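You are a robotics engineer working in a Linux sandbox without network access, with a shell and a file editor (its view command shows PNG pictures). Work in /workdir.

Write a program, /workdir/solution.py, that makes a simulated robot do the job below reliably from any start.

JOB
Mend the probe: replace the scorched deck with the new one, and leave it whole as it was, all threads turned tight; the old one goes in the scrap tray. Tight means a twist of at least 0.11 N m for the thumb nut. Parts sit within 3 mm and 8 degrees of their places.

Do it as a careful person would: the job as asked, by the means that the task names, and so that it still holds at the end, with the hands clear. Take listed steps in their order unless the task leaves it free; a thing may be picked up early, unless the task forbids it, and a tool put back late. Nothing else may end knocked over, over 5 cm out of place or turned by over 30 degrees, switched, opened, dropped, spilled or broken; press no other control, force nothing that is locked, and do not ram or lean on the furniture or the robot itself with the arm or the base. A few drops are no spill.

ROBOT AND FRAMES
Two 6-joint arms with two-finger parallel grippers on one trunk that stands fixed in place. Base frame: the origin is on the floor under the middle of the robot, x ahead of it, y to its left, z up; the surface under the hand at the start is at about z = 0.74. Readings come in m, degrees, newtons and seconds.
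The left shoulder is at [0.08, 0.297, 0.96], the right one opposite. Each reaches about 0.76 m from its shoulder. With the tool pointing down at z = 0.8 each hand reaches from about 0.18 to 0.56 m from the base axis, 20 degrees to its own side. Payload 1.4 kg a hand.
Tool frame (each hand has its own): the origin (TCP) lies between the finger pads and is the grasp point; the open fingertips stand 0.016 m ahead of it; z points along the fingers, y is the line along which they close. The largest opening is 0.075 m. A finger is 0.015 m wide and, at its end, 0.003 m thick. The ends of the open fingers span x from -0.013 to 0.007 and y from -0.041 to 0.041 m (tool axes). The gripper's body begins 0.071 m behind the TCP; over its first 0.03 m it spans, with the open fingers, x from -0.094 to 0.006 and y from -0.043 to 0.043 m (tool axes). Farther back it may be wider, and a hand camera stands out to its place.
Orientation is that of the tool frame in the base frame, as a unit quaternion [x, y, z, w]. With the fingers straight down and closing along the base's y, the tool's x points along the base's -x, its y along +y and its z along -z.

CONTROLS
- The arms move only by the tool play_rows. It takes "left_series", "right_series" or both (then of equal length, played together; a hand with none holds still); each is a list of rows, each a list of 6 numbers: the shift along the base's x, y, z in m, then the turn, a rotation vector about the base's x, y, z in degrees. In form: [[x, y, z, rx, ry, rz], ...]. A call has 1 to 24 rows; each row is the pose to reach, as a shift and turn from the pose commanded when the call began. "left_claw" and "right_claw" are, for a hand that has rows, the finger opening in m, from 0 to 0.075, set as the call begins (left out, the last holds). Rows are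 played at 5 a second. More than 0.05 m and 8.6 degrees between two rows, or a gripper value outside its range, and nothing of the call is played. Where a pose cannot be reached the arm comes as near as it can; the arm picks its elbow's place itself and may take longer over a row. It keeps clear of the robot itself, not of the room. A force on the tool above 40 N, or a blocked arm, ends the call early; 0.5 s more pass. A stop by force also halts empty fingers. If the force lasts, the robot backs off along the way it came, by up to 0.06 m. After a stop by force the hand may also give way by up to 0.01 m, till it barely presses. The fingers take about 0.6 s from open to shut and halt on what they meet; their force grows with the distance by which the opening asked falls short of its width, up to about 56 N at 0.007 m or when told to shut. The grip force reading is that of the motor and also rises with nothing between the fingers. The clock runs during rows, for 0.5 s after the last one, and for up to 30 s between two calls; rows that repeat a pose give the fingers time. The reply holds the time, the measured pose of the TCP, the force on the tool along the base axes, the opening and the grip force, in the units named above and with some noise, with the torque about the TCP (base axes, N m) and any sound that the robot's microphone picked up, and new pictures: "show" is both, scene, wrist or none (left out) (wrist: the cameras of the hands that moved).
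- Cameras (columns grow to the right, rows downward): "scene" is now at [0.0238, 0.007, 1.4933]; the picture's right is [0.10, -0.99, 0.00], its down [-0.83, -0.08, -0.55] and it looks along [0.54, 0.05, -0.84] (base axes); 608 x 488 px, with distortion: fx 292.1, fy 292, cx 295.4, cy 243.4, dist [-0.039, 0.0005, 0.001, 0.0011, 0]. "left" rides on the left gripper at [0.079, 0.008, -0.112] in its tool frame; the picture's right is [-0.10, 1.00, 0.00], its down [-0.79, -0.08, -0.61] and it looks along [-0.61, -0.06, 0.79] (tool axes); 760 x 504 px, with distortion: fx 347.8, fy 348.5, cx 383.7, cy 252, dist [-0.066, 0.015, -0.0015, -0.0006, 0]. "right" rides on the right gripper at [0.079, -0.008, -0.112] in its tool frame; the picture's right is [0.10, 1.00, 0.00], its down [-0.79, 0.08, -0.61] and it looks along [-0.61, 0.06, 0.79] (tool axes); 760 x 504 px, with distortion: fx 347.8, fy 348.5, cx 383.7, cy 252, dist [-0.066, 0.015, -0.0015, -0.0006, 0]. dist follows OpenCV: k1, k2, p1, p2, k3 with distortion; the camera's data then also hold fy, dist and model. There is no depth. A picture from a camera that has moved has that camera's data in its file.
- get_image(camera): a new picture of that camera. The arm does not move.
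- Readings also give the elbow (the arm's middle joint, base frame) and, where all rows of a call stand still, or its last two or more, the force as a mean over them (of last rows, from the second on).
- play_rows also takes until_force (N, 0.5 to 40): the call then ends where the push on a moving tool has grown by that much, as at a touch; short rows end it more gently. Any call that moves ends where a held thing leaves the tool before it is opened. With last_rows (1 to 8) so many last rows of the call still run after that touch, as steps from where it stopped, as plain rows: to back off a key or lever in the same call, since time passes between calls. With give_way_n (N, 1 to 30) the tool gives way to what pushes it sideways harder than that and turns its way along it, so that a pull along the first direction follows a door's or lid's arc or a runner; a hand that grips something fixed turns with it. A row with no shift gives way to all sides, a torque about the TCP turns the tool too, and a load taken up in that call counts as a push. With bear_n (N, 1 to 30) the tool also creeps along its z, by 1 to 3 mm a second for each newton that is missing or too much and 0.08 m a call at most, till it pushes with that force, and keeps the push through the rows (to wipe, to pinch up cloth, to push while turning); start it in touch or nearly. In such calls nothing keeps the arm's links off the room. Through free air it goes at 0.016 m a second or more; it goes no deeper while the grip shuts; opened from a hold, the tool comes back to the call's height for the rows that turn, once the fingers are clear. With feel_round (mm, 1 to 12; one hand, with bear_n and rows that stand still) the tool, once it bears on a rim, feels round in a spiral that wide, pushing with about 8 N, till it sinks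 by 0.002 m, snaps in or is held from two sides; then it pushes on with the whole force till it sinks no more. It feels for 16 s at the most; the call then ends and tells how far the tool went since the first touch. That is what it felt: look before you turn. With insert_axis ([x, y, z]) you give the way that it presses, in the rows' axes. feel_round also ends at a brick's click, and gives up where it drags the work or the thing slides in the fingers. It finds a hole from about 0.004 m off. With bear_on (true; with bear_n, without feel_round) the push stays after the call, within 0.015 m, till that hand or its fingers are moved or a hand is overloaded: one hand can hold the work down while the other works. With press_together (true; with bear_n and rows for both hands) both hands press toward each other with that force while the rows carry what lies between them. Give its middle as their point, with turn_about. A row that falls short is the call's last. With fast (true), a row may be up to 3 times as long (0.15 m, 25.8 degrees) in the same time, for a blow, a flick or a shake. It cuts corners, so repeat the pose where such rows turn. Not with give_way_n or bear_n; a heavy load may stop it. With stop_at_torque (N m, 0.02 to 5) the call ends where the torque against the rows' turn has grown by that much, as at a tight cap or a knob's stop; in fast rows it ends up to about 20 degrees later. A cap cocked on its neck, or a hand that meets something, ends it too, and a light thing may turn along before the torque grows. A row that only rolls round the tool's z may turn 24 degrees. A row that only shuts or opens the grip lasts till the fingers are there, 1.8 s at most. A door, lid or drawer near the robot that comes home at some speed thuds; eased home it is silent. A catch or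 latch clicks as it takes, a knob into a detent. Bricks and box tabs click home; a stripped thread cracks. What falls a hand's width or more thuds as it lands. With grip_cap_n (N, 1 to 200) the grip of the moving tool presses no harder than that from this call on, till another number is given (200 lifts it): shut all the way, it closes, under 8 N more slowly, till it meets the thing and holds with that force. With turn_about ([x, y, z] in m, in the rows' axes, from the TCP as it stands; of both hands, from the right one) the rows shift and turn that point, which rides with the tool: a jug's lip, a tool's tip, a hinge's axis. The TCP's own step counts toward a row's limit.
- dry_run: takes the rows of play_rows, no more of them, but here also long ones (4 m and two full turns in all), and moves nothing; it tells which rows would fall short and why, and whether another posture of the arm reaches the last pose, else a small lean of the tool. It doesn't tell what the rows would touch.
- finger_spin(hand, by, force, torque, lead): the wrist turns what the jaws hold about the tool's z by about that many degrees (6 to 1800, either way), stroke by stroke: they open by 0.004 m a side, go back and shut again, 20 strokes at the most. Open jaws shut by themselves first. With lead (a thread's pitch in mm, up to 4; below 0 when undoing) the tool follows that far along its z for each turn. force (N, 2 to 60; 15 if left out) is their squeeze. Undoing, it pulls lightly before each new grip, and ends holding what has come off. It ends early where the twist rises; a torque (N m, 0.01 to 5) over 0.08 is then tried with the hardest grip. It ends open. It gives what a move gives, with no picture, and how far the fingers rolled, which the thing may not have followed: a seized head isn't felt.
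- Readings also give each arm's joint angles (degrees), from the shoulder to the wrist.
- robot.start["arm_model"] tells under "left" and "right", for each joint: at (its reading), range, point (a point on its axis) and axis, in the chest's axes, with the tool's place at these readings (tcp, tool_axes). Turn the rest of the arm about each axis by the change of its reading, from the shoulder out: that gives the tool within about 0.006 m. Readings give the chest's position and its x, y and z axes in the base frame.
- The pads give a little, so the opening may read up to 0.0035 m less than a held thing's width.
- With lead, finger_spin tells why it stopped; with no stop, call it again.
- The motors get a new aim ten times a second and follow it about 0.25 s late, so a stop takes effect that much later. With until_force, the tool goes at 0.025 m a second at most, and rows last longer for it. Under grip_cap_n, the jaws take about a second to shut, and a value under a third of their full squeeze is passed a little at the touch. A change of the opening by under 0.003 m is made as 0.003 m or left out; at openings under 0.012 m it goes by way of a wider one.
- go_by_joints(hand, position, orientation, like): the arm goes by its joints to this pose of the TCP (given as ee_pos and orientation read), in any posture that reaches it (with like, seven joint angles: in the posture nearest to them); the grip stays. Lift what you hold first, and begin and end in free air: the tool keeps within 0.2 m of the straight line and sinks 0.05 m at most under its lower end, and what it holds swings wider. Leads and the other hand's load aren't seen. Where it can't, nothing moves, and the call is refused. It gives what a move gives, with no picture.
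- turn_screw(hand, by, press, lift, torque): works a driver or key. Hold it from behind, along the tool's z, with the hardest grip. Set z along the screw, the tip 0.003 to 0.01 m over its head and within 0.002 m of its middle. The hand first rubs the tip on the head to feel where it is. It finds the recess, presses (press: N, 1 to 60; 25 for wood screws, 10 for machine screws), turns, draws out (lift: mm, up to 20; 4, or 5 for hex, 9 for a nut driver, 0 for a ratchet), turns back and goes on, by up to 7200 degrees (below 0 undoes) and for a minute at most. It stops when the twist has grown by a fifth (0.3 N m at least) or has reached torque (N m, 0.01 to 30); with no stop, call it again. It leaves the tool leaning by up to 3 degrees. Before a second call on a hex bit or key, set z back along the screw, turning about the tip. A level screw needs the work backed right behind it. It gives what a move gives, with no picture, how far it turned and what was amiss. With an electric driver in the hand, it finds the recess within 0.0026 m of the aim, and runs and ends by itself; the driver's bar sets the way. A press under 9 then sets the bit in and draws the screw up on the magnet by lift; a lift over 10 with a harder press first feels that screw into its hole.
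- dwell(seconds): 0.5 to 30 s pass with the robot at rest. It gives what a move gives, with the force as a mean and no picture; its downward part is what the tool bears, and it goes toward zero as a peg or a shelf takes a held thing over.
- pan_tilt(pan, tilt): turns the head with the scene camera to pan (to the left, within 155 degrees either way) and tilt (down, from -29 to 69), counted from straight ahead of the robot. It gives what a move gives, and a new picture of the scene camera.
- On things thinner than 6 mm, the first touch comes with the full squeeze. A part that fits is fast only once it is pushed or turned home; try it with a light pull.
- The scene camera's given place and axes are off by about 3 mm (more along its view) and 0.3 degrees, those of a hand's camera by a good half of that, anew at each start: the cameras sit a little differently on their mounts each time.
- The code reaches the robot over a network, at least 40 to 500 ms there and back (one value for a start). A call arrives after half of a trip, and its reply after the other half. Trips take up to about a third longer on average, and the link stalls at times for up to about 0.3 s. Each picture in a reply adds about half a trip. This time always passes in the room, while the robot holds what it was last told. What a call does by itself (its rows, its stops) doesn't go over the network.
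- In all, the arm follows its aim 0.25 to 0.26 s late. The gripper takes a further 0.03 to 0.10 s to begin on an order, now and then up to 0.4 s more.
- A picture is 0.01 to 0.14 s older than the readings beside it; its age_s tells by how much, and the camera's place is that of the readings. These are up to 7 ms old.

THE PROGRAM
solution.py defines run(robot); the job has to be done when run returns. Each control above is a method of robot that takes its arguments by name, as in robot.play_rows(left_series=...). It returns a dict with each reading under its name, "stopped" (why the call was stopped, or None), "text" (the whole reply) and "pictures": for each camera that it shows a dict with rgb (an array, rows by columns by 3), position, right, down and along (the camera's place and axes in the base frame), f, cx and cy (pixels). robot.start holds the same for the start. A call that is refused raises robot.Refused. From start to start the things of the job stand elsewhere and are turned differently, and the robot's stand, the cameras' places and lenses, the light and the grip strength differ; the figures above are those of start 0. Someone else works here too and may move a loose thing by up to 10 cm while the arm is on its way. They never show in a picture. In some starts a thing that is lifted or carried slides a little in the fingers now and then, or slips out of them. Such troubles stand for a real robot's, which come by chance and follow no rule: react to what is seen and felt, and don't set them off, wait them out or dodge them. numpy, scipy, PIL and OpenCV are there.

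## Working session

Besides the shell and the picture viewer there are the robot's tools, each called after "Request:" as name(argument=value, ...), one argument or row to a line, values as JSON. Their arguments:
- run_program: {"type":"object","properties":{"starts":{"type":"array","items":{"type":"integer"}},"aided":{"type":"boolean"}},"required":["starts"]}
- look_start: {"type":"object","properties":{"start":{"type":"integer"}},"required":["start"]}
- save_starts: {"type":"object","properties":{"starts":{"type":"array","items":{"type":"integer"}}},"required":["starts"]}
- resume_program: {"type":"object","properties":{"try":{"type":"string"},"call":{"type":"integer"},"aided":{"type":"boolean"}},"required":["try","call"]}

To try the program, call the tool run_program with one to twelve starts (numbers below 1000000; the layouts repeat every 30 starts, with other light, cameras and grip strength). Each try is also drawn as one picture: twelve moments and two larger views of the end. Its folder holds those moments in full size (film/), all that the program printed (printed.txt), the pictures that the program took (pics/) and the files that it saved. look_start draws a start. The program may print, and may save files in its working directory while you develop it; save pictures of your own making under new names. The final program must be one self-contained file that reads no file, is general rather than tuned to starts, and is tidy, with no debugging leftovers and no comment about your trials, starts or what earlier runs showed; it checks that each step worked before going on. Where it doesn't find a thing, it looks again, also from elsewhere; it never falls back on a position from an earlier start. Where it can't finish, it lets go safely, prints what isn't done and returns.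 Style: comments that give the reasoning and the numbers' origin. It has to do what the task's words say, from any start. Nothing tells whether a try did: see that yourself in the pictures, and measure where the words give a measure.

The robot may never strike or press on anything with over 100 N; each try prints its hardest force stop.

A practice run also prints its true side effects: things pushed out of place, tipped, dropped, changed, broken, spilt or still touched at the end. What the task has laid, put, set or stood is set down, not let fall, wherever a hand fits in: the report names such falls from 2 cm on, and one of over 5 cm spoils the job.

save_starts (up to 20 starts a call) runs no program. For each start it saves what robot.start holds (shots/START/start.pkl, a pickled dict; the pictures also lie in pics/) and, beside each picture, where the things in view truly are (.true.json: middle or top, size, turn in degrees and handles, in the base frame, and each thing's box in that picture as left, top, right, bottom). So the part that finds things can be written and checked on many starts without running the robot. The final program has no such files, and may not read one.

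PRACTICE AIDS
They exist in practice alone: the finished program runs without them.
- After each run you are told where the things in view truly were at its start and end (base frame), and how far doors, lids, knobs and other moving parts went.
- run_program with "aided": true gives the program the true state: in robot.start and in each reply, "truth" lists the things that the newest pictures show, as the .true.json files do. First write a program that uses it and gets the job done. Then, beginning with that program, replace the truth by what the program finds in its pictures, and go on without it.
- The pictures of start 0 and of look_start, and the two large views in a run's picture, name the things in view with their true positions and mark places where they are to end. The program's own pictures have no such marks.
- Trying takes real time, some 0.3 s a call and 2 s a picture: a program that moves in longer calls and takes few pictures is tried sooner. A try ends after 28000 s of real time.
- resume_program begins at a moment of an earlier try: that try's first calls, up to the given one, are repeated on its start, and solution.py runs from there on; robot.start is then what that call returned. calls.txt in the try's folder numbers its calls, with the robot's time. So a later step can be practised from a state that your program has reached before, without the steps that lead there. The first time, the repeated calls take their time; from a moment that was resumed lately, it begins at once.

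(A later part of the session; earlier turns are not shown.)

```bash
cd /workdir && cat src/e_plan.py src/f_job.py
```

```text
# ---------------------------------------------------------------------------------------------
# Choosing grips and places. Costs are in rough units of "one drawback": 90 degrees of swing of
# the hand from straight out, 20 degrees of pitch, or 0.2 m more to travel.
# ---------------------------------------------------------------------------------------------

SWINGS = (0, 20, -20, 45, -45, 70, -70, 95, -95)
STEEPEST = np.array([-32, 49])  # pitched any more, the hand's body or its camera would meet the table
PITCHES = (-20, 0, 15, 27, 37, 44, 49)


def anyhow(arm, pitch, twist):
    """The goal of a part for which any grip will do."""
    return 0.0


def overpitch(pitch):
    return abs(pitch - np.clip(pitch, *STEEPEST))


def grip_point(part, p, R):
    """Where the TCP must be for the pads to meet the part, standing at p, just above the fingertips."""
    pad = MM * np.array([-4 * R[2, 0], 0, 11.5])
    lowest = (FINGER[2:5] * [1, 0, 1] @ R[2]).min()
    return np.r_[p[:2] - (R @ pad)[:2], p[2] + part.grip - lowest]


def lack(value, wanted):
    return max(wanted - value, 0)


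def hindrance(arm, part, p, swing, pitch, others, opening=None):
    """The cost of having the hand on a part at p, and on its way down to it; infinite if it can't be done.
    Places are known to some millimetres only, so the cost rises steeply over the last 10 mm before each limit:
    then what is planned can still be done when the part turns out to stand a little elsewhere."""
    R = orient(arm.bearing(p) + swing, pitch)
    tcp = grip_point(part, p, R)
    q = arm.reach(tcp, R)
    if q is None or any(np.abs(q - barred).max() < rad(12) for barred in arm.barred):
        return np.inf
    way = np.array(arm.above(tcp, R, TABLE + 0.17 + part.fallen * (0.01 + part.face / 2)))
    points = way[:, None] + hand_points(R, opening or part.opening)
    to_trunk = (points[..., 0] - arm.shoulder[0] - np.where(points[..., 2] < 0.87, 0.11, 0.075)).min()
    to_things = min([thing.gap(points).min() for thing in others], default=1)
    if to_trunk < 0 or to_things < 0.004 or arm.reach(way[-1], R) is None:
        return np.inf
    beyond = tcp + np.outer([0.003, 0.007, 0.012], unit(np.r_[tcp[:2] - arm.shoulder, 0]))
    stretch = lack(deg(arm.plane_angles(tcp, R)[2]), 40) / 25 + 1.5 * sum(arm.reach(b, R) is None for b in beyond)
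    sight = np.linspace(tcp, tcp + R @ arm.eye_t, 8)
    hidden = any(thing.gap(sight).min() < 0.003 for thing in others if isinstance(thing, Part))
    return (lack(to_trunk, 0.025) / 0.004 + lack(to_things, 0.025) / 0.006 + lack(to_things, 0.01) / 0.0015
            + stretch + 3 * hidden)


# ---------------------------------------------------------------------------------------------
# The bench: what stands where, and how things are found, taken and stood somewhere
# ---------------------------------------------------------------------------------------------

class Bench:
    def __init__(self, robot):
        self.robot = robot
        self.arms = self.worker, self.helper = Arm(robot, "left"), Arm(robot, "right")
        self.worker.other, self.helper.other = self.helper, self.worker
        # The lowest deck is taken with the hand leaning back, or the rod would meet the hand's body.
        self.old = Part("scorched deck", GREEN, 25, 10, 18, 30, 2, 30, pitch=-12)
        self.new = Part("new deck", GREEN, 25, 10, 18, 30, 2, 30, pitch=-12)
        self.decks = [Part("camera deck", PURPLE, 25, 10, 18, 48, 2, 30),
                      Part("compass deck", BLUE, 25, 10, 18, 66, 2, 30),
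                      Part("radio deck", YELLOW, 25, 10, 18, 84, 2, 30)]
        self.shell = Part("shell", None, 29, 72, 72, 30, 50, 15)
        self.lid = Part("lid", RED, 29, 10, 10, 102, 2.5, 30)
        self.nut = Part("nut", None, 11.7, 14, 14, 117, 1.5, 30)
        self.probe, self.tray = Probe([self.old, *self.decks], self.shell, self.lid, self.nut), Tray()
        self.stack, self.on_table = self.probe.stack, [self.probe, self.new, self.tray]
        self.table = None

    def others(self, thing):
        return [other for other in self.on_table if other is not thing and other.p is not None
                and not (other is self.probe and thing in self.stack)]

    def holder(self, part):
        return next((arm for arm in self.arms if arm.held is part), None)

    # ----- Seeing

    def survey(self, things, pan=0):
        """With the hands out of the way, map the table and find these things by the scene camera.
        Returns those that it does not find."""
        for arm in self.arms:
            self.rest(arm)
        view = View(self.robot.pan_tilt(pan=pan, tilt=56)["pictures"]["scene"])
        self.table, missing = Table(view), []
        for thing in things:
            fits = [Fit(view, thing.shape(marks=False), p, R, (5, 3, 0.3, 5), (4,))
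                    for p, R in thing.candidates(view, AHEAD, 0.55)
                    if -thing.radius - 0.04 < self.table.room(p) < 0.005
                    and all(apart(p, other.p) > 0.035 for other in self.others(thing))]
            fit = max(fits, key=lambda fit: fit.good, default=None)
            log("survey", thing.name, [(f.p[:2] * 1e3, round(f.good, 2)) for f in fits])
            if fit is None or thing.merit(view, fit) < (0.5 if thing is self.tray else 0.55):
                note(view, fit, "survey " + thing.name, None)
                missing.append(thing)
            else:
                thing.p, thing.R = at(fit.p), turned(yaw_of(fit.R)) if thing is self.tray else thing.R
        return missing

    def locate(self, arm, view, thing, reach=0.045, floor=0.0):
        """Find a thing that stands within reach of where it was, so high up, in a hand's picture.
        Returns by how much it stands higher than that."""
        for other in self.others(thing):
            if other not in (self.tray, self.shell) and (other.p - view.t) @ view.R[:, 2] > 0.05:
                view.block(other.hull())

        def free(p):  # the tray's label has round letters, like the nut's hole
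            return all(other.gap(at(p)) > 0.005 for other in self.others(thing)
                       if other is not self.tray or thing is self.nut)

        fit = find_thing(view, thing, reach, floor, arm.doubt(thing.p), free)
        note(view, fit, "locate " + thing.name, thing.p)
        if thing.fallen:
            lying = find_fallen(view, thing, reach, arm.doubt(thing.p), free, fit.p, arm.bearing(thing.p) + 180)
            note(view, lying, "fallen " + thing.name, thing.p)
            log("   merits %.2f %.2f" % (thing.merit(view, fit), thing.merit(view, lying)))
            # A part that was last seen lying has the benefit of the doubt.
            if thing.merit(view, lying) + 0.2 * (tilt_of(thing.R) > 60) > max(thing.merit(view, fit), 0.55):
                thing.p, thing.R = lying.p, lying.R
                return 0.0
        if thing.merit(view, fit) < (0.55 if reach > 0.02 else 0.45):  # on bare table a fit gets up to 0.4
            raise Lost(thing)
        if thing.fallen and tilt_of(thing.R) > 5:
            thing.R = np.eye(3)
        thing.fallen &= norm(view.t - fit.p) > 0.25  # only a close look proves that it stands
        if thing.keyed:
            R = fit.R @ turned(key_yaw(view, fit.p, fit.R, thing.hue))
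            fit = Fit(view, thing.shape(), fit.p, R, (1, 1, arm.doubt(thing.p)[1], 3), (3,))
            note(view, fit, "keyed " + thing.name, thing.p)
        excess = fit.p[2] - TABLE - floor
        if thing is not self.tray:
            arm.learn(view, fit, thing, floor)
        thing.p = fit.p
        if thing.keyed or thing is self.tray:
            thing.R = turned(yaw_of(fit.R))
        return excess

    def search(self, thing):
        """Look for a thing that is hidden or has been moved or dropped: with a hand's camera from several
        sides, and in between with the scene camera. That one is too far off to tell the nut or the shell."""
        if thing.p is None:  # the one place that the scene camera does not see is behind the probe
            thing.p = at(AHEAD) if self.probe.p is None else at(self.probe.p + 0.08 * unit(self.probe.p * [1, 1, 0]))
        for swing, pan in ((0, 0), (60, 20), (-60, -20)):
            for arm in sorted(self.arms, key=lambda arm: apart(thing.p, arm.shoulder)):
                # From 0.06 m before it and 0.19 m up, the picture takes in 0.13 m all round it.
                yaw = arm.bearing(thing.p) + swing
                pitch = np.clip(250 * (apart(thing.p, arm.shoulder) - 0.38), 0, 25)
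                p, R = at(thing.p - turned(yaw) @ [0.06 + 0.006 * pitch, 0, 0], 0.19), orient(yaw, pitch)
                if arm.held is None and arm.reach(p, R) is not None:
                    view, arm.watched = self.travel(arm, p, R, opening=0.075, look=True), None
                    for reach in (0.04, 0.14):
                        with suppress(Lost):
                            self.locate(arm, view, thing, reach)
                            return
                    break
            if thing.hue is not None and not self.survey([thing], pan) and not thing.fallen:
                return
        thing.fallen = thing not in (self.tray, self.probe)
        raise Trouble(f"the {thing.name} is nowhere to be seen on the table")

    def see_held(self, arm, view):
        """Find the held part in the fingers, in which it may have slid."""
        part, (p, R) = arm.held, arm.carried()
        shape = part.fallen_shape(view, p, R) if part.fallen else part.shape()
        fit = Fit(view, shape, p, R, (2, 2, 1, 2))
        if fit.good < 0.6 and not part.fallen:
            fit = max(fit, Fit(view, shape, p, R, (6, 6, 8, 8), (22, 10, 4)), key=lambda fit: fit.good)
        note(view, fit, "held " + part.name, p)
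        if arm.opening < part.width - 0.005:
            raise Trouble(f"the {part.name} is not in the fingers")
        part.p, part.R = (fit.p, fit.R) if fit.good > 0.45 else (p, R)
        arm.note_grip(part.p, part.R)
        if part is not self.shell:
            view.block(part.hull())

    # ----- Moving, gripping and setting down

    def travel_height(self, arm):
        """Of the TCP, for the fingers and all that hangs from them to pass 20 mm over the probe."""
        hang = 0.017 if arm.held is None else max(0.017, norm(arm.in_hand[0]) + 0.005)
        return TABLE + self.probe.top + 0.02 + hang

    def travel(self, arm, p, R, **options):
        self.rest(arm.other)
        return arm.travel(p, R, self.travel_height(arm), **options)

    def rest(self, arm):
        """Out to the side, where the arm hides nothing and is not in the other's way."""
        R = orient(40 * arm.outward)
        p = at(np.r_[arm.shoulder, 0] - 0.25 * R[:, 0], 0.24)
        if norm(arm.p - p) > 0.03:
            arm.travel(p, R, self.travel_height(arm))

    def hover(self, arm, part, p, R):
        """Bring the open hand over a part that was last seen at p, and find it from there."""
        view = self.travel(arm, grip_point(part, p, R) + 0.05 * UP, R, opening=part.opening, look=True)
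        self.locate(arm, view, part)

    def close_on(self, arm, part, R, look, higher=0.0):
        """Come down on a part, looking again on the way, for it may be moved at any time; then grip it."""
        def target():
            return grip_point(part, part.foot(part.p, part.R) + higher * UP, R)

        look(arm.go(target() + 0.02 * UP, R, look=True))
        for _ in range(3):
            arm.settle(target(), R, 0.0015)
            look(arm.hold(look=True))
            if norm((target() - arm.p) / [0.0028, 0.0028, 0.0018]) < 1:
                break
        if arm.p[2] > target()[2] + 0.008:
            arm.barred.append(arm.q)  # the next try takes another grip
            raise Trouble(f"something keeps the hand from getting down to the {part.name}")
        arm.note_grip(part.p, part.R)
        view = arm.relax(5, opening=0.0, squeeze=part.squeeze, look=True)
        log("   shut", part.name, (target() - arm.p) * 1e3, arm.opening)
        arm.watched = None
        if not arm.grips(part.width):
            arm.relax(3, opening=part.opening)
            raise Trouble(f"the fingers missed the {part.name}")
        arm.held, arm.load = part, WEIGHT * (part is self.probe)
        (self.stack if part in self.stack else self.on_table).remove(part)
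        self.see_held(arm, view)

    def release(self, arm, opening=None):
        part, (p, R) = arm.held, arm.carried()
        part.p, part.R = p, R if part.fallen else turned(yaw_of(R))
        arm.relax(3, opening=opening or part.opening)
        arm.held = arm.watched = None

    def set_down(self, arm, p, heading, pitch=None, opening=None):
        """Stand the held part at p, which is just below it, and look that it stands."""
        part, (tcp, R) = arm.held, arm.holding(p, heading, pitch)
        for depth in (0.004, 0.010, 0.016):
            arm.go(tcp - depth * UP, R, step=0.006)
            log("   down", (arm.p - tcp) * 1e3, arm.force)
            if arm.p[2] > tcp[2] - depth + 0.0025:  # the arm stops short: the part stands
                break
        if arm.p[2] > tcp[2] + 0.008:
            self.table.take(p, part.radius + 0.01)
            raise Trouble(f"something lies where the {part.name} was to go")
        self.release(arm, opening)
        self.on_table.append(part)
        lift = 0.035 + 0.06 * abs(R[2, 0])  # the camera of a pitched hand is low, and would not see into the tray
        view = arm.play(arm.lead(arm.column(arm.p, arm.R, arm.p[2] + lift)), look=True)
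        self.locate(arm, view, part, 0.025, p[2] - TABLE)

    def fetch(self, part, goal, limit=np.inf):
        """Get a part into a hand so that it can go on to its goal, by way of other places if need be,
        or if the grip that the goal asks for costs more than the limit where the part stands."""
        for _ in range(10):
            arm = self.holder(part)
            if arm is not None:
                if goal(arm, *arm.held_as()) < np.inf:
                    return arm
                self.park(arm, goal)
                limit = np.inf
            p, yaw = part.p, yaw_of(part.R)
            grip = self.best_grip(part, p, yaw, goal)
            if grip is None or grip[0] > limit:
                grip = self.best_grip(part, p, yaw, anyhow)
            if grip is None:
                self.drag(part)
                continue
            _, arm, swing, pitch = grip
            log("PICK", part.name, arm.side, swing, pitch, part.p * 1e3, "cost %.1f" % grip[0])
            R = orient(arm.bearing(p) + swing, pitch)
            self.hover(arm, part, p, R)
            if apart(part.p, p) < 0.012 and abs(wrap(yaw_of(part.R) - yaw)) < 10:  # else the choice is made anew
                self.close_on(arm, part, R, lambda view: self.locate(arm, view, part, 0.012))
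        raise Trouble(f"the {part.name} can't be brought into the right grip")

    def park(self, arm, goal):
        """Stand the held part near the probe, so that it can be taken from there for its goal;
        failing that, so that it can be taken at all, and go on from there in another grip."""
        part, (pitch, twist) = arm.held, arm.held_as()
        options = [(apart(p, self.probe.p) / 0.2 + abs(swing) / 180 + lack(self.table.room(p), 0.05) / 0.04, p, swing)
                   for p in self.free_spots(part, 0.022) if apart(p, arm.shoulder) > 0.19 for swing in SWINGS]

        def to_put(p, swing):
            return hindrance(arm, part, p, swing, pitch, self.others(part))

        def to_take(goal, p, swing):
            grip = self.best_grip(part, p, arm.bearing(p) + swing + twist, goal)
            return 0.3 * grip[0] if grip else np.inf

        best = cheapest(options, to_put, partial(to_take, goal)) or cheapest(options, to_put, partial(to_take, anyhow))
        if best is None:
            raise Trouble(f"there is no room on the table for the {part.name}")
        _, p, swing = best
        log("PARK", part.name, arm.side, swing, p * 1e3, "cost %.1f" % best[0])
        heading = arm.bearing(p) + swing
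        self.see_held(arm, self.travel(arm, *arm.holding(p + 0.02 * UP, heading), look=True))
        self.set_down(arm, p, heading)

    def stand_up(self, part):
        """Right a fallen part. The hand takes it pitched one way and sets it down pitched the other way,
        which turns it by up to 90 degrees; so a deck upside down goes by way of its rim."""
        for _ in range(8):
            if not part.fallen:
                return
            arm, p, axis = self.holder(part), part.foot(part.p, part.R), part.R[:, 2]
            if arm is not None:
                self.lay_down(arm)
                continue
            grip = self.righting_grip(part, part.p, part.R)
            if grip is None:
                self.drag(part)
                continue
            _, arm, swing, pitch = grip
            log("RIGHT", part.name, arm.side, swing, pitch, p * 1e3, axis, "cost %.1f" % grip[0])
            R = orient(arm.bearing(p) + swing, pitch)
            self.hover(arm, part, p, R)
            if part.fallen and apart(part.foot(part.p, part.R), p) < 0.015 and norm(part.R[:, 2] - axis) < 0.15:
                self.close_on(arm, part, R, lambda view: self.locate(arm, view, part, 0.012))
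        raise Trouble(f"the {part.name} has fallen over and can't be stood up")

    def drag(self, part):
        """Free a part that lies too close to something for any grip: set the shut fingers on it and draw it
        into the open. The fingertips have more hold on it than the table has."""
        best = self.way_out(part) if part is not self.probe else None  # drawn by its top, the probe would topple
        if best is None:
            raise Trouble(f"no hand can get at the {part.name}")
        shift = best[1]
        _, arm, heading, pitch = self.best_touch(part, shift)
        log("DRAG", part.name, arm.side, heading - arm.bearing(part.p), pitch, part.p * 1e3, shift * 1e3, best[0])
        R, p = orient(heading, pitch), part.crown()
        self.locate(arm, self.travel(arm, grip_point(part, p, R) + 0.04 * UP, R, opening=0.0, look=True), part)
        if apart(part.crown(), p) < 0.008:  # else the choice is made anew
            tcp = grip_point(part, part.crown(), R)
            arm.go(tcp, R, step=0.008)
            arm.play(arm.lead(arm.path((tcp + k * shift, R) for k in np.linspace(0, 1, 14)), press=4))
            log("   dragged", (arm.p - tcp - shift) * 1e3, arm.force)
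            part.p, arm.watched = part.p + shift, None
            self.locate(arm, arm.go(arm.p + 0.04 * UP, step=0.008, look=True), part)

    def lay_down(self, arm):
        """Set a fallen part down as far righted as this grip allows: upright, on its side, or as it lay."""
        part, upright = arm.held, arm.held_as()[0]
        pitches = [upright - np.sign(upright) * tilt for tilt in (0, 90, 180)]
        pitch = next((pitch for pitch in pitches if overpitch(pitch) < 15), 0)
        stands = pitch == upright
        higher = 0 if stands else part.radius - 0.005  # on its rim a part is held higher: 1 mm gives 0.4 degrees
        pitch = np.clip(pitch, *STEEPEST + np.array([-400, 400]) * higher)
        spots = self.free_spots(part, 0.022 + part.face / 4)[::5]

        def surcharge(p, swing):
            tcp, R = arm.holding(p, arm.bearing(p) + swing, pitch)
            pose = tcp + R @ arm.in_hand[0], R @ arm.in_hand[1]
            cost = self.awkward(arm, part, part.foot(*pose), swing, pitch)
            if stands or cost == np.inf:
                return cost
            grip = self.righting_grip(part, *pose)
            return cost + 0.3 * grip[0] if grip else np.inf

        best = cheapest([(apart(p, part.p) / 0.2 + abs(swing) / 180 + lack(self.table.room(p), 0.06) / 0.02,
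                          p, swing) for p in spots for swing in SWINGS], surcharge)
        if best is None:
            raise Trouble(f"there is no room on the table for the {part.name}")
        _, p, swing = best
        log("LAY", part.name, arm.side, swing, pitch, upright, p * 1e3, "cost %.1f" % best[0])
        heading = arm.bearing(p) + swing
        self.see_held(arm, self.travel(arm, *arm.holding(p + 0.02 * UP, heading, pitch), look=True))
        self.set_down(arm, p, heading, pitch)

    # ----- Choosing

    def awkward(self, arm, part, p, swing, pitch):
        """The hindrance of a hand that may come so low that it needs bare table under its body too."""
        R = orient(arm.bearing(p) + swing, pitch)
        points = grip_point(part, p, R) + hand_points(R, part.opening)
        low = points[(points[:, 2] < TABLE + 0.04) & (apart(points, p) > 0.07)]
        return hindrance(arm, part, p, swing, pitch, self.others(part)) + 4 * (self.table.room(low) < 0).any()

    def righting_grip(self, part, p, R):
        """The cheapest (cost, arm, swing, pitch) to take a fallen part: the fingers close across its axis,
        and what a stroke can't right is a drawback for every 10 degrees."""
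        foot, options = part.foot(p, R), []
        for arm in self.arms:
            along = deg(np.arctan2(R[1, 2], R[0, 2])) - arm.bearing(foot)
            for swing in SWINGS if abs(R[2, 2]) > 0.98 else wrap(along + np.array([0, 180])):
                for pitch in (*STEEPEST, 0, 27):
                    left = overpitch(pitch_of(R.T @ orient(arm.bearing(foot) + swing, pitch)))
                    options.append((abs(swing) / 90 + left / 10 + (arm is self.helper), arm, swing, pitch))
        return cheapest(options, lambda arm, swing, pitch: self.awkward(arm, part, foot, swing, pitch))

    def best_grip(self, part, p, yaw, goal):
        """The cheapest (cost, arm, swing, pitch) to take a part that stands so. goal(arm, pitch, twist) is
        the cost of what is to be done with it then; twist is the part's yaw from the hand's heading."""
        options = [(abs(swing) / 90 + abs(pitch) / 20 + (arm is self.helper)
                    + goal(arm, pitch, wrap(yaw - arm.bearing(p) - swing)), arm, swing, pitch)
                   for arm in self.arms for swing in SWINGS for pitch in {part.pitch, *PITCHES}]

        def surcharge(arm, swing, pitch):
            tips = p + np.outer([1, -1], turned(arm.bearing(p) + swing)[:, 1]) * (part.radius + 0.03)
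            cramped = np.sum(self.table.room(tips) < -0.005) * (part is not self.probe)
            return cramped + hindrance(arm, part, p, swing, pitch, self.others(part))

        return cheapest([option for option in options if option[0] < np.inf], surcharge)

    def best_touch(self, part, shift):
        """The cheapest (cost, arm, heading, pitch) to draw a part so far with the shut fingers."""
        way = np.linspace(part.crown(), part.crown() + shift, 4)

        def surcharge(arm, heading, pitch):
            return max(hindrance(arm, part, p, heading - arm.bearing(p), pitch, self.others(part), MM) for p in way)

        return cheapest([(abs(swing) / 90 + abs(pitch) / 20 + (arm is self.helper), arm, arm.bearing(part.p) + swing,
                          pitch) for arm in self.arms for swing in SWINGS for pitch in (-20, 0, 27, 44)], surcharge)

    def way_out(self, part):
        """The cheapest (cost, shift) that brings a part to where it can be taken, and no closer to anything on
        the way. One that lies on its side goes along its axis, or it would roll from under the fingers."""
        axis = part.R[:, 2]
        spine = part.p + np.outer(np.linspace(0, part.face, 5), axis)
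        directions = np.outer([1, -1], unit(axis * [1, 1, 0])) if abs(axis[2]) < 0.5 else circle(1, 0)[::2]

        def to_pass(shift):
            way = np.linspace(spine, spine + shift, 12) * [1, 1, 0] + TABLE * UP
            gaps = [other.gap(way).min(1) for other in self.others(part)]
            return np.inf if any(gap.min() < min(gap[0], part.radius + 0.008) - 0.003 for gap in gaps) else 0

        def to_touch(shift):
            return (self.best_touch(part, shift) or [np.inf])[0]

        def to_take(shift):
            p = part.p + shift
            grip = self.righting_grip(part, p, part.R) if part.fallen else self.best_grip(part, p, 0, anyhow)
            return grip[0] if grip else np.inf

        return cheapest([(far / 0.05 + lack(self.table.room(spine[2] + far * direction), part.radius) / 0.008,
                          far * direction) for direction in directions for far in (0.03, 0.06, 0.09, 0.12, 0.15)],
                        to_pass, to_take, to_touch)

    def free_spots(self, part, gap):
        """Where the part would stand on bare table, this far from everything else, and farther from
        the two things that the hand must get at while all the rest stands about."""
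        spots = self.table.spots(part.radius + 0.008)
        for other in self.others(part):
            spots = spots[other.gap(spots) > part.radius + gap + 0.03 * (other in (self.probe, self.new))]
        return spots
```

```bash
cd /workdir && cat src/d_arm.py
```

```text
# ---------------------------------------------------------------------------------------------
# An arm: joint-space aims that allow for friction, and a model of where the tool truly is
# ---------------------------------------------------------------------------------------------

JOINTS = [0, 1, 3, 4, 5, 6]  # of the seven angles read, the third never moves
# Measured in free air: by how much each joint stops short of its aim, and N m per radian of lag.
LAG = rad([0.2, 0.75, 0.5, 0.55, 0.45, 0.4])
STIFFNESS = np.array([80.0, 80, 80, 10, 10, 10])
# A finger's outline as the hand's camera sees it: tool x, outward from the pad, tool z.
FINGER = MM * np.array([(6.7, 22.2, -47.9), (6.6, 7.2, -11.8), (6.5, 2.4, 15.5), (5.8, 0, 15.6),
                        (-4.4, 0, 15.6), (-16.6, 0, 2.1), (-34.5, 1, -17.8)])
# Points on the hand, to keep it off things: its body and wrist, its camera, and one finger.
BODY = MM * np.vstack([lattice([-94, -61, -27, 6], [-45, -15, 15, 45], [-71, -105, -140, -180]),
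                       lattice([-95, -70], [-45, -15, 15, 45], [-51]),
                       lattice([64, 94], [-23, 0, 23], [-97, -127]), [(40, 0, -105)]])
FINGER_SKIN = np.vstack([FINGER, MM * np.array([(-4.4, 3, 15.6), (-16.6, 4, 2.1), (6.6, 5, 2), (6.6, 15, -30),
                                                (-15, 9, -15), (-52, 4, -39), (-20, 15, -40), (7, 30, -62),
                                                (-30, 23, -55), (-60, 23, -55), (-92, 23, -55)])])


def hand_points(R, opening):
    finger = FINGER_SKIN + [0, opening / 2, 0]
    return np.vstack([BODY, finger, finger * [1, -1, 1]]) @ R.T


class Arm:
    def __init__(self, robot, side):
        self.robot, self.side = robot, side
        model, chest = robot.start["arm_model"][side], np.array(robot.start["chest position"])
        self.q0, limits = rad(np.array(model["at"])[JOINTS]), rad(np.array(model["range"])[JOINTS])
        self.middle, self.half = limits.mean(1), np.ptp(limits, axis=1) / 2
        self.points, self.axes = np.array(model["point"])[JOINTS] + chest, unit(np.array(model["axis"])[JOINTS])
        self.p0 = np.array(model["tcp"]) + chest
        self.R0 = Rotation.from_matrix(np.array(model["tool_axes"]).T).as_matrix()
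        self.shoulder, self.outward = self.points[0, :2], np.sign(self.points[0, 1])
        wrist = self.points[5] + self.axes[5] * ((self.points[4] - self.points[5]) @ self.axes[5])
        self.wrist = self.R0.T @ (wrist - self.p0)  # where the last two axes meet
        self.links = np.r_[apart(self.points[1], self.shoulder),
                           norm(np.diff([*self.points[1:4], wrist], axis=0), axis=1)]
        angles = self.plane_angles(self.p0, self.R0)
        self.signs = np.sign(self.plane_angles(*self.forward(self.q0 + 0.01)[:2]) - angles)
        self.zeros = self.q0 - self.signs * angles
        # What the readings miss: six joint offsets and the sag of three joints; then the place of the
        # thing being watched. A Kalman filter learns them from things that stand upright on the table.
        self.x = np.zeros(11)
        self.P = np.diag(np.r_[rad([1.5, 1, 1, 1.5, 1.5, 2, 0.3, 0.3, 0.7]), 0, 0] ** 2)
        # The errors turn the tool by degrees, but where it points down ahead of the shoulder they move it by a
        # few mm only. So the model shifts the whole arm back by what they would do there.
        usual = self.reach(at(self.shoulder + [0.3, 0], 0.06), orient(0))
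        self.shift_terms = np.vstack([-self.forward(usual)[2][:2] @ self.error_terms(usual), np.zeros(9)])
        self.other = self.watched = self.held = self.in_hand = None
        self.load, self.barred = 0.0, []
        self.read(robot.start)
        self.aim, self.aim_known = self.q.copy(), False
        view = View(robot.start["pictures"][side])
        self.eye_R, self.eye_t = self.R.T @ view.R, self.R.T @ (view.t - self.p)
        self.find_own_camera(view)

    def forward(self, q):
        """Tool position, orientation and Jacobian."""
        R, t, axes, points = np.eye(3), np.zeros(3), [], []
        for axis, point, turn in zip(self.axes, self.points, rot(self.axes * (q - self.q0)[:, None])):
            axes.append(R @ axis)
            points.append(R @ point + t)
            t, R = t + R @ (point - turn @ point), R @ turn
        p = R @ self.p0 + t
        return p, R @ self.R0, np.vstack([np.cross(axes, p - np.array(points)).T, np.transpose(axes)])

    def error_terms(self, q):
        """How the nine unknowns bend the joints; sag grows with the lever that gravity has."""
        terms = np.eye(6, 9)
        terms[1:4, 6:] = np.diag(self.forward(q)[2][2, 1:4] / 0.3)
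        return terms

    def true_pose(self, q):
        p, R, J = self.forward(q + self.error_terms(q) @ self.x[:9])
        return p + self.shift_terms @ self.x[:9], R, J

    def plane_angles(self, p, R):
        """The joints by plane geometry, but for their zeros and signs; the elbow's is 0 out of reach."""
        ahead, upper, fore, hand = self.links
        wrist = p + R @ self.wrist - np.r_[self.shoulder, self.points[1, 2]]
        bearing = np.arctan2(wrist[1], wrist[0])
        across = np.cos(bearing) * R[1] - np.sin(bearing) * R[0]
        slope = np.arctan2(np.cos(bearing) * R[0, 2] + np.sin(bearing) * R[1, 2], R[2, 2]) % (2 * np.pi)
        x, z = np.hypot(*wrist[:2]) - ahead - hand * np.sin(slope), wrist[2] - hand * np.cos(slope)
        bend = np.arccos(np.clip((x * x + z * z - upper ** 2 - fore ** 2) / (2 * upper * fore), -1, 1))
        lean = np.arctan2(x, z) - np.arctan2(fore * np.sin(bend), upper + fore * np.cos(bend))
        return np.array([bearing, lean, bend, slope - lean - bend, np.arcsin(across[2]), np.arctan2(*across[:2])])

    def reach(self, p, R):
        """Rough joint angles for a pose, or None if it is out of reach. The elbow stays bent by 12
        degrees, and 2 degrees of each range are left for the lead of the aims."""
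        angles = self.plane_angles(p, R)
        q = self.zeros + self.signs * angles
        return q if angles[2] > rad(12) and (np.abs(q - self.middle) < self.half - rad(2)).all() else None

    def solve(self, p, R):
        """The readings at which the tool truly has this pose."""
        q = self.reach(p, R)
        if q is None:
            raise Trouble(f"{np.round(p, 3)} is out of the {self.side} arm's reach")
        p1, R1, J = self.forward(q)
        q = q + np.linalg.solve(J, np.r_[p - p1 - self.shift_terms @ self.x[:9], rotvec(R @ R1.T)])
        return q - self.error_terms(q) @ self.x[:9]

    def carried(self):
        """The pose of the held part."""
        return self.p + self.R @ self.in_hand[0], self.R @ self.in_hand[1]

    def note_grip(self, p, R):
        self.in_hand = self.R.T @ (p - self.p), self.R.T @ R

    def holding(self, p, heading, pitch=None):
        """The tool's pose, at this heading, that holds its part upright at p; or, given the hand's pitch,
        with its lowest corner on the table and its middle over p."""
        if pitch is None:
            R = turned(heading - heading_of(self.in_hand[1].T)) @ self.in_hand[1].T
            return p - R @ self.in_hand[0], R
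        R = orient(heading, pitch)
        corners = (self.in_hand[0] + self.held.corners() @ self.in_hand[1].T) @ R.T
        return p - np.r_[corners.mean(0)[:2], corners[:, 2].min()], R

    def held_as(self):
        """The pitch of the hand, and the part's yaw from its heading, when the held part is upright."""
        return pitch_of(self.in_hand[1].T), wrap(-heading_of(self.in_hand[1].T))

    def bearing(self, xy):
        return deg(np.arctan2(*(xy[:2] - self.shoulder)[::-1]))

    def read(self, reply):
        """Joint angles come to 0.1 degree and the TCP to 0.1 mm; the two together give finer angles."""
        def get(name):
            return np.array(reply[f"{self.side}_{name}"])

        q = rad(get("joint angles")[JOINTS])
        p, R, J = self.forward(q)
        turn = rotvec(Rotation.from_quat(get("orientation")).as_matrix() @ R.T)
        self.q = q + np.linalg.lstsq(np.vstack([J[:3] / 5e-5, J[3:] / 6e-4, np.eye(6) / 5e-4]),
                                     np.r_[(get("ee_pos") - p) / 5e-5, turn / 6e-4, np.zeros(6)], rcond=None)[0]
        self.opening, self.force, self.torque = float(get("opening")), get("force"), get("ft_torque")
        self.p, self.R, self.J = self.true_pose(self.q)
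        self.reply = reply

    def in_range(self, q, margin):
        return self.middle + np.clip(q - self.middle, rad(margin) - self.half, self.half - rad(margin))

    def anchor(self):
        """In free air only. go_by_joints takes an absolute pose, so after it the aim is known again.
        If it is refused, the guessed aim is good enough to get to another place and try there."""
        q = self.in_range(self.q, 2)  # a soft joint may stand beyond its range
        p, R, _ = self.forward(q)
        with suppress(self.robot.Refused):
            self.read(self.robot.go_by_joints(hand=self.side, position=p.tolist(),
                                              orientation=Rotation.from_matrix(R).as_quat().tolist()))
            self.aim, self.aim_known = q, True

    def rows(self, a, b, limit):
        """The way from the joint angles a to b, in steps that shift and turn the tool by less than the limit."""
        (p0, R0, _), (p1, R1, _) = self.forward(a), self.forward(b)
        stops = np.linspace(a, b, int(max(np.array([norm(p1 - p0), norm(rotvec(R1 @ R0.T))]) / limit)) + 2)
        return [b] if len(stops) == 2 else [row for step in zip(stops, stops[1:]) for row in self.rows(*step, limit)]

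    def play(self, aims, opening=None, squeeze=None, fast=False, look=False):
        """Pass through these joint aims, a row or more for each. With look, return the camera's view."""
        limit = np.array([0.05, rad(8.6)]) * (2.9 if fast else 0.97)
        aims = self.in_range(np.array([*aims] + [aims[-1]] * look), 0.5)  # a still row settles the arm for a picture
        rows = [row for step in zip([self.aim, *aims], aims) for row in self.rows(*step, limit)]
        while rows:
            batch, rows = rows[:24], rows[24:]
            p0, R0, _ = self.forward(self.aim)
            series = [np.r_[p - p0, deg(rotvec(R @ R0.T))].tolist() for p, R, _ in map(self.forward, batch)]
            options = {f"{self.side}_claw": opening, "grip_cap_n": squeeze, "fast": fast or None,
                       "show": "wrist" if look and not rows else None}
            self.read(self.robot.play_rows(**{f"{self.side}_series": series},
                                           **{k: v for k, v in options.items() if v is not None}))
            self.aim = batch[-1]
            if self.reply["stopped"]:
                self.guess_aim(self.reply)
                self.other.guess_aim(self.reply)
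                raise Trouble(f"the {self.side} arm was stopped: {self.reply['stopped']}")
            if any("out of reach" in name for name in self.reply):  # the call has ended at a row that fell short
                log("   !! SHORT", [v for k, v in self.reply.items() if "out of reach" in k])
                self.guess_aim(self.reply)
                self.barred.append(aims[-1])
                if rows or np.abs(aims[-1] - self.q).max() > rad(5):
                    raise Trouble(f"the {self.side} arm can't get there")
        return self.view(self.reply) if look else None

    def guess_aim(self, reply):
        """A call that ends early resets the aim. The forces read are the motors' own, so they tell where to."""
        self.read(reply)
        self.aim, self.aim_known = self.q - self.J.T @ np.r_[self.force, self.torque] / STIFFNESS, False

    def lead(self, path, press=0.0):
        """Aims for a path of joint angles: ahead by the lag of each joint that moves, and by what
        the joints must yield to the load and to a push of so many newtons straight down."""
        n, lift = len(path) - 1, self.load - press
        return [b + np.clip((b - a) * n / rad(0.3), -1, 1) * LAG + self.forward(b)[2][2] * lift / STIFFNESS
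                for a, b in zip(path, path[1:])]

    def path(self, poses):
        return [self.q, *(self.solve(p, R) for p, R in poses)]

    def go(self, p, R=None, step=0.02, **options):
        """Move the tool along a straight line, so far in each row."""
        turn = rotvec((self.R if R is None else R) @ self.R.T)
        n = int(max(norm(p - self.p) / step, norm(turn) / rad(7))) + 1
        poses = [(self.p + (p - self.p) * k / n, rot(turn * k / n) @ self.R) for k in range(1, n + 1)]
        return self.play(self.lead(self.path((self.toward(p, R), R) for p, R in poses)), **options)

    def settle(self, p, R, side=0.001, height=0.0015, tries=5):
        """The joints stick and slip, so that a move lands about 1 mm off at random and a move of that
        size does nothing. Come in anew, from above and aside, until one lands well."""
        shift = np.zeros(3)
        for k in range(tries):
            miss = p - self.p
            if norm(miss[:2]) < side and abs(miss[2]) < height:
                return
            way = []
            if norm(miss) < 0.006:
                across = R[:, 1] * np.sign(miss @ R[:, 1]) * (abs(miss @ R[:, 1]) > 0.6 * side)
                way = [(p + 0.007 * UP - 0.003 * across, R)] * 2
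                shift += 0.5 * miss * (k > 0)
            start = way[0][0] if way else self.p
            n = int(norm(p - start) / 0.008) + 2
            way += [(start + (p + shift - start) * i / n, R) for i in range(1, n + 1)]
            self.play(self.lead(self.path(way)))

    def toward(self, p, R):
        """p, drawn back toward the shoulder as far as reach demands."""
        inward = unit(np.r_[self.shoulder - p[:2], 0])
        points = (p + back * inward for back in np.arange(0, 0.2, 0.004))
        return next((point for point in points if self.reach(point, R) is not None), p)

    def above(self, p, R, height):
        """The way from p up to this height."""
        levels = np.linspace(p[2], max(p[2], height), max(int(np.ceil((height - p[2]) / 0.028)), 0) + 1)
        return [self.toward(np.r_[p[:2], z], R) for z in levels]

    def column(self, p, R, height):
        return [self.solve(point, R) for point in self.above(p, R, height)]

    def rise(self, height):
        if self.p[2] < height - 0.005:
            self.play(self.lead(self.column(self.p + 0.004 * UP, self.R, height + 0.001)) or [self.aim])
        if not self.aim_known:
            self.anchor()

    def travel(self, p, R, height, **options):
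        """Up to this height, across by the joints (which meets no limit on the way), and down to p."""
        down = self.column(p, R, height)[::-1]
        self.rise(height)
        start, end = self.q, down[0]
        n = int(max(norm(self.true_pose(end)[0] - self.p) / 0.035, np.abs(end - start).max() / rad(7))) + 1
        across = [start + (end - start) * k / n for k in range(n + 1)]
        for k, q in enumerate(across):
            p1, R1, _ = self.true_pose(q)
            if 0 < k < n and p1[2] < height - 0.005:
                across[k] = self.column(p1, R1, height)[-1]
        return self.play(self.lead(across) + [end] * (len(down) > 1) + self.lead(down), **options)

    def roll(self, p, start, end, press=0.0, lift=0.0):
        """Aims that turn the upright hand about p from one heading to another, and the last angles.
        The TCP lies 40 mm off the wrist's axis, so all joints take part."""
        n = max(int(np.ceil(abs(end - start) / 24)), 1)
        path = self.path([(p + lift * UP * min(1, (n - k) / 2), orient(start + (end - start) * k / n))
                          for k in range(n + 1)])[1:]
        return self.lead(path[:1] * 2, press) + self.lead(path, press), path[-1]

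    def hold(self, rows=1, **options):
        return self.play([self.aim] * rows, **options)

    def relax(self, rows=1, load=0.0, **options):
        """Aim where the arm is, so that it pushes on nothing; from now on it bears a load of so many newtons."""
        self.load = load
        return self.play(self.lead([self.q] * 2) * rows, **options)

    def grips(self, width):
        return abs(self.opening - width + 0.001) < 0.003  # the pads give by about a millimetre

    def view(self, reply):
        view = View(reply["pictures"][self.side])
        view.R, view.t = self.R @ self.eye_R, self.p + self.R @ self.eye_t
        for sign in (1, -1):
            finger = np.vstack([FINGER, MM * np.array([(7, 30, -62), (7, 2, -62), (-70, 2, -60)])])
            corners = self.p + ((finger + [0, self.opening / 2, 0]) * [1, sign, 1]) @ self.R.T
            view.block(corners[1:7])
            view.block(corners[[0, 1, 6, 7, 8, 9]])
        view.blocked[345:] = 1  # from this row on the gripper's body fills the picture
        return view

    def find_own_camera(self, view):
        """The camera sits up to a few mm from where it is said to; the fingers' outline shows where."""
        shape = Shape()
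        for sign in (1, -1):
            corners = (FINGER + [0, self.opening / 2, 0]) * [1, sign, 1] / MM
            for a, b in zip(corners, corners[1:]):
                shape.line(*(a, b)[::sign], DARK)
        fit = Fit(view, shape, self.p, self.R, (3, 3, 0.01, 0.01), (16, 5))
        if fit.good > 0.6:
            self.eye_t = self.eye_t - self.R.T @ (fit.p - self.p)

    def errors(self, p):
        """How errors of the six joints shift and tilt what the camera sees at p."""
        return np.vstack([self.J[:3] + np.cross(self.J[3:].T, p - self.p).T, self.J[3:5]])

    def doubt(self, p):
        """Of height (mm) and tilt (degrees) seen at p: twice what the filter doubts, and a little more."""
        H = self.errors(p) @ self.error_terms(self.q)
        spread = 2 * np.sqrt(np.diag(H @ self.P[:9, :9] @ H.T))
        return 2 + spread[2] / MM, 0.7 + deg(spread[3:].max())

    def learn(self, view, fit, thing, height=0.0):
        """The fit is of a thing that stands upright, so high over the table, and has not moved since
        it became the watched one. Correct the model by it, and the view and the fit to match."""
        if thing is not self.watched:
            self.watched, self.x[9:] = thing, fit.p[:2]
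            self.P[9:], self.P[:, 9:] = 0, 0
            self.P[9, 9] = self.P[10, 10] = 0.02 ** 2
        moves = self.errors(fit.p)
        H = np.c_[moves @ self.error_terms(self.q) + np.eye(5, 3) @ self.shift_terms, -np.eye(5, 2)]
        miss = np.r_[at(self.x[9:], height) - fit.p, np.cross(fit.R[:, 2], UP)[:2]]
        # Noise: the fit's (neighbouring edge points err alike, hence the 9), backlash, and the model's.
        noise = (np.linalg.inv(fit.edges.information / 9 + np.diag([0.05 ** -2] * 3 + [0.3 ** -2] * 3))[:5, :5]
                 + moves @ np.diag(rad([0.1, 0.07, 0.05, 0.06, 0.1, 0.12]) ** 2) @ moves.T
                 + np.diag(np.r_[0.3 * MM, 0.3 * MM, 0.8 * MM, rad([0.1, 0.1])] ** 2))
        S = H @ self.P @ H.T + noise
        if miss @ np.linalg.solve(S, miss) > 30:  # five standard deviations: it has moved or does not stand upright
            log("   SURPRISE", miss * 1e3)
            self.watched = None
            return
        gain = self.P @ H.T @ np.linalg.inv(S)
        self.x, self.P = self.x + gain @ miss, self.P - gain @ S @ gain.T
        self.shoulder = (self.points[0] + self.shift_terms @ self.x[:9])[:2]
        p, R = self.p, self.R
        self.p, self.R, self.J = self.true_pose(self.q)
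        for posed, place in ((view, "t"), (fit, "p")):
            setattr(posed, place, self.p + self.R @ R.T @ (getattr(posed, place) - p))
            posed.R = self.R @ R.T @ posed.R
```

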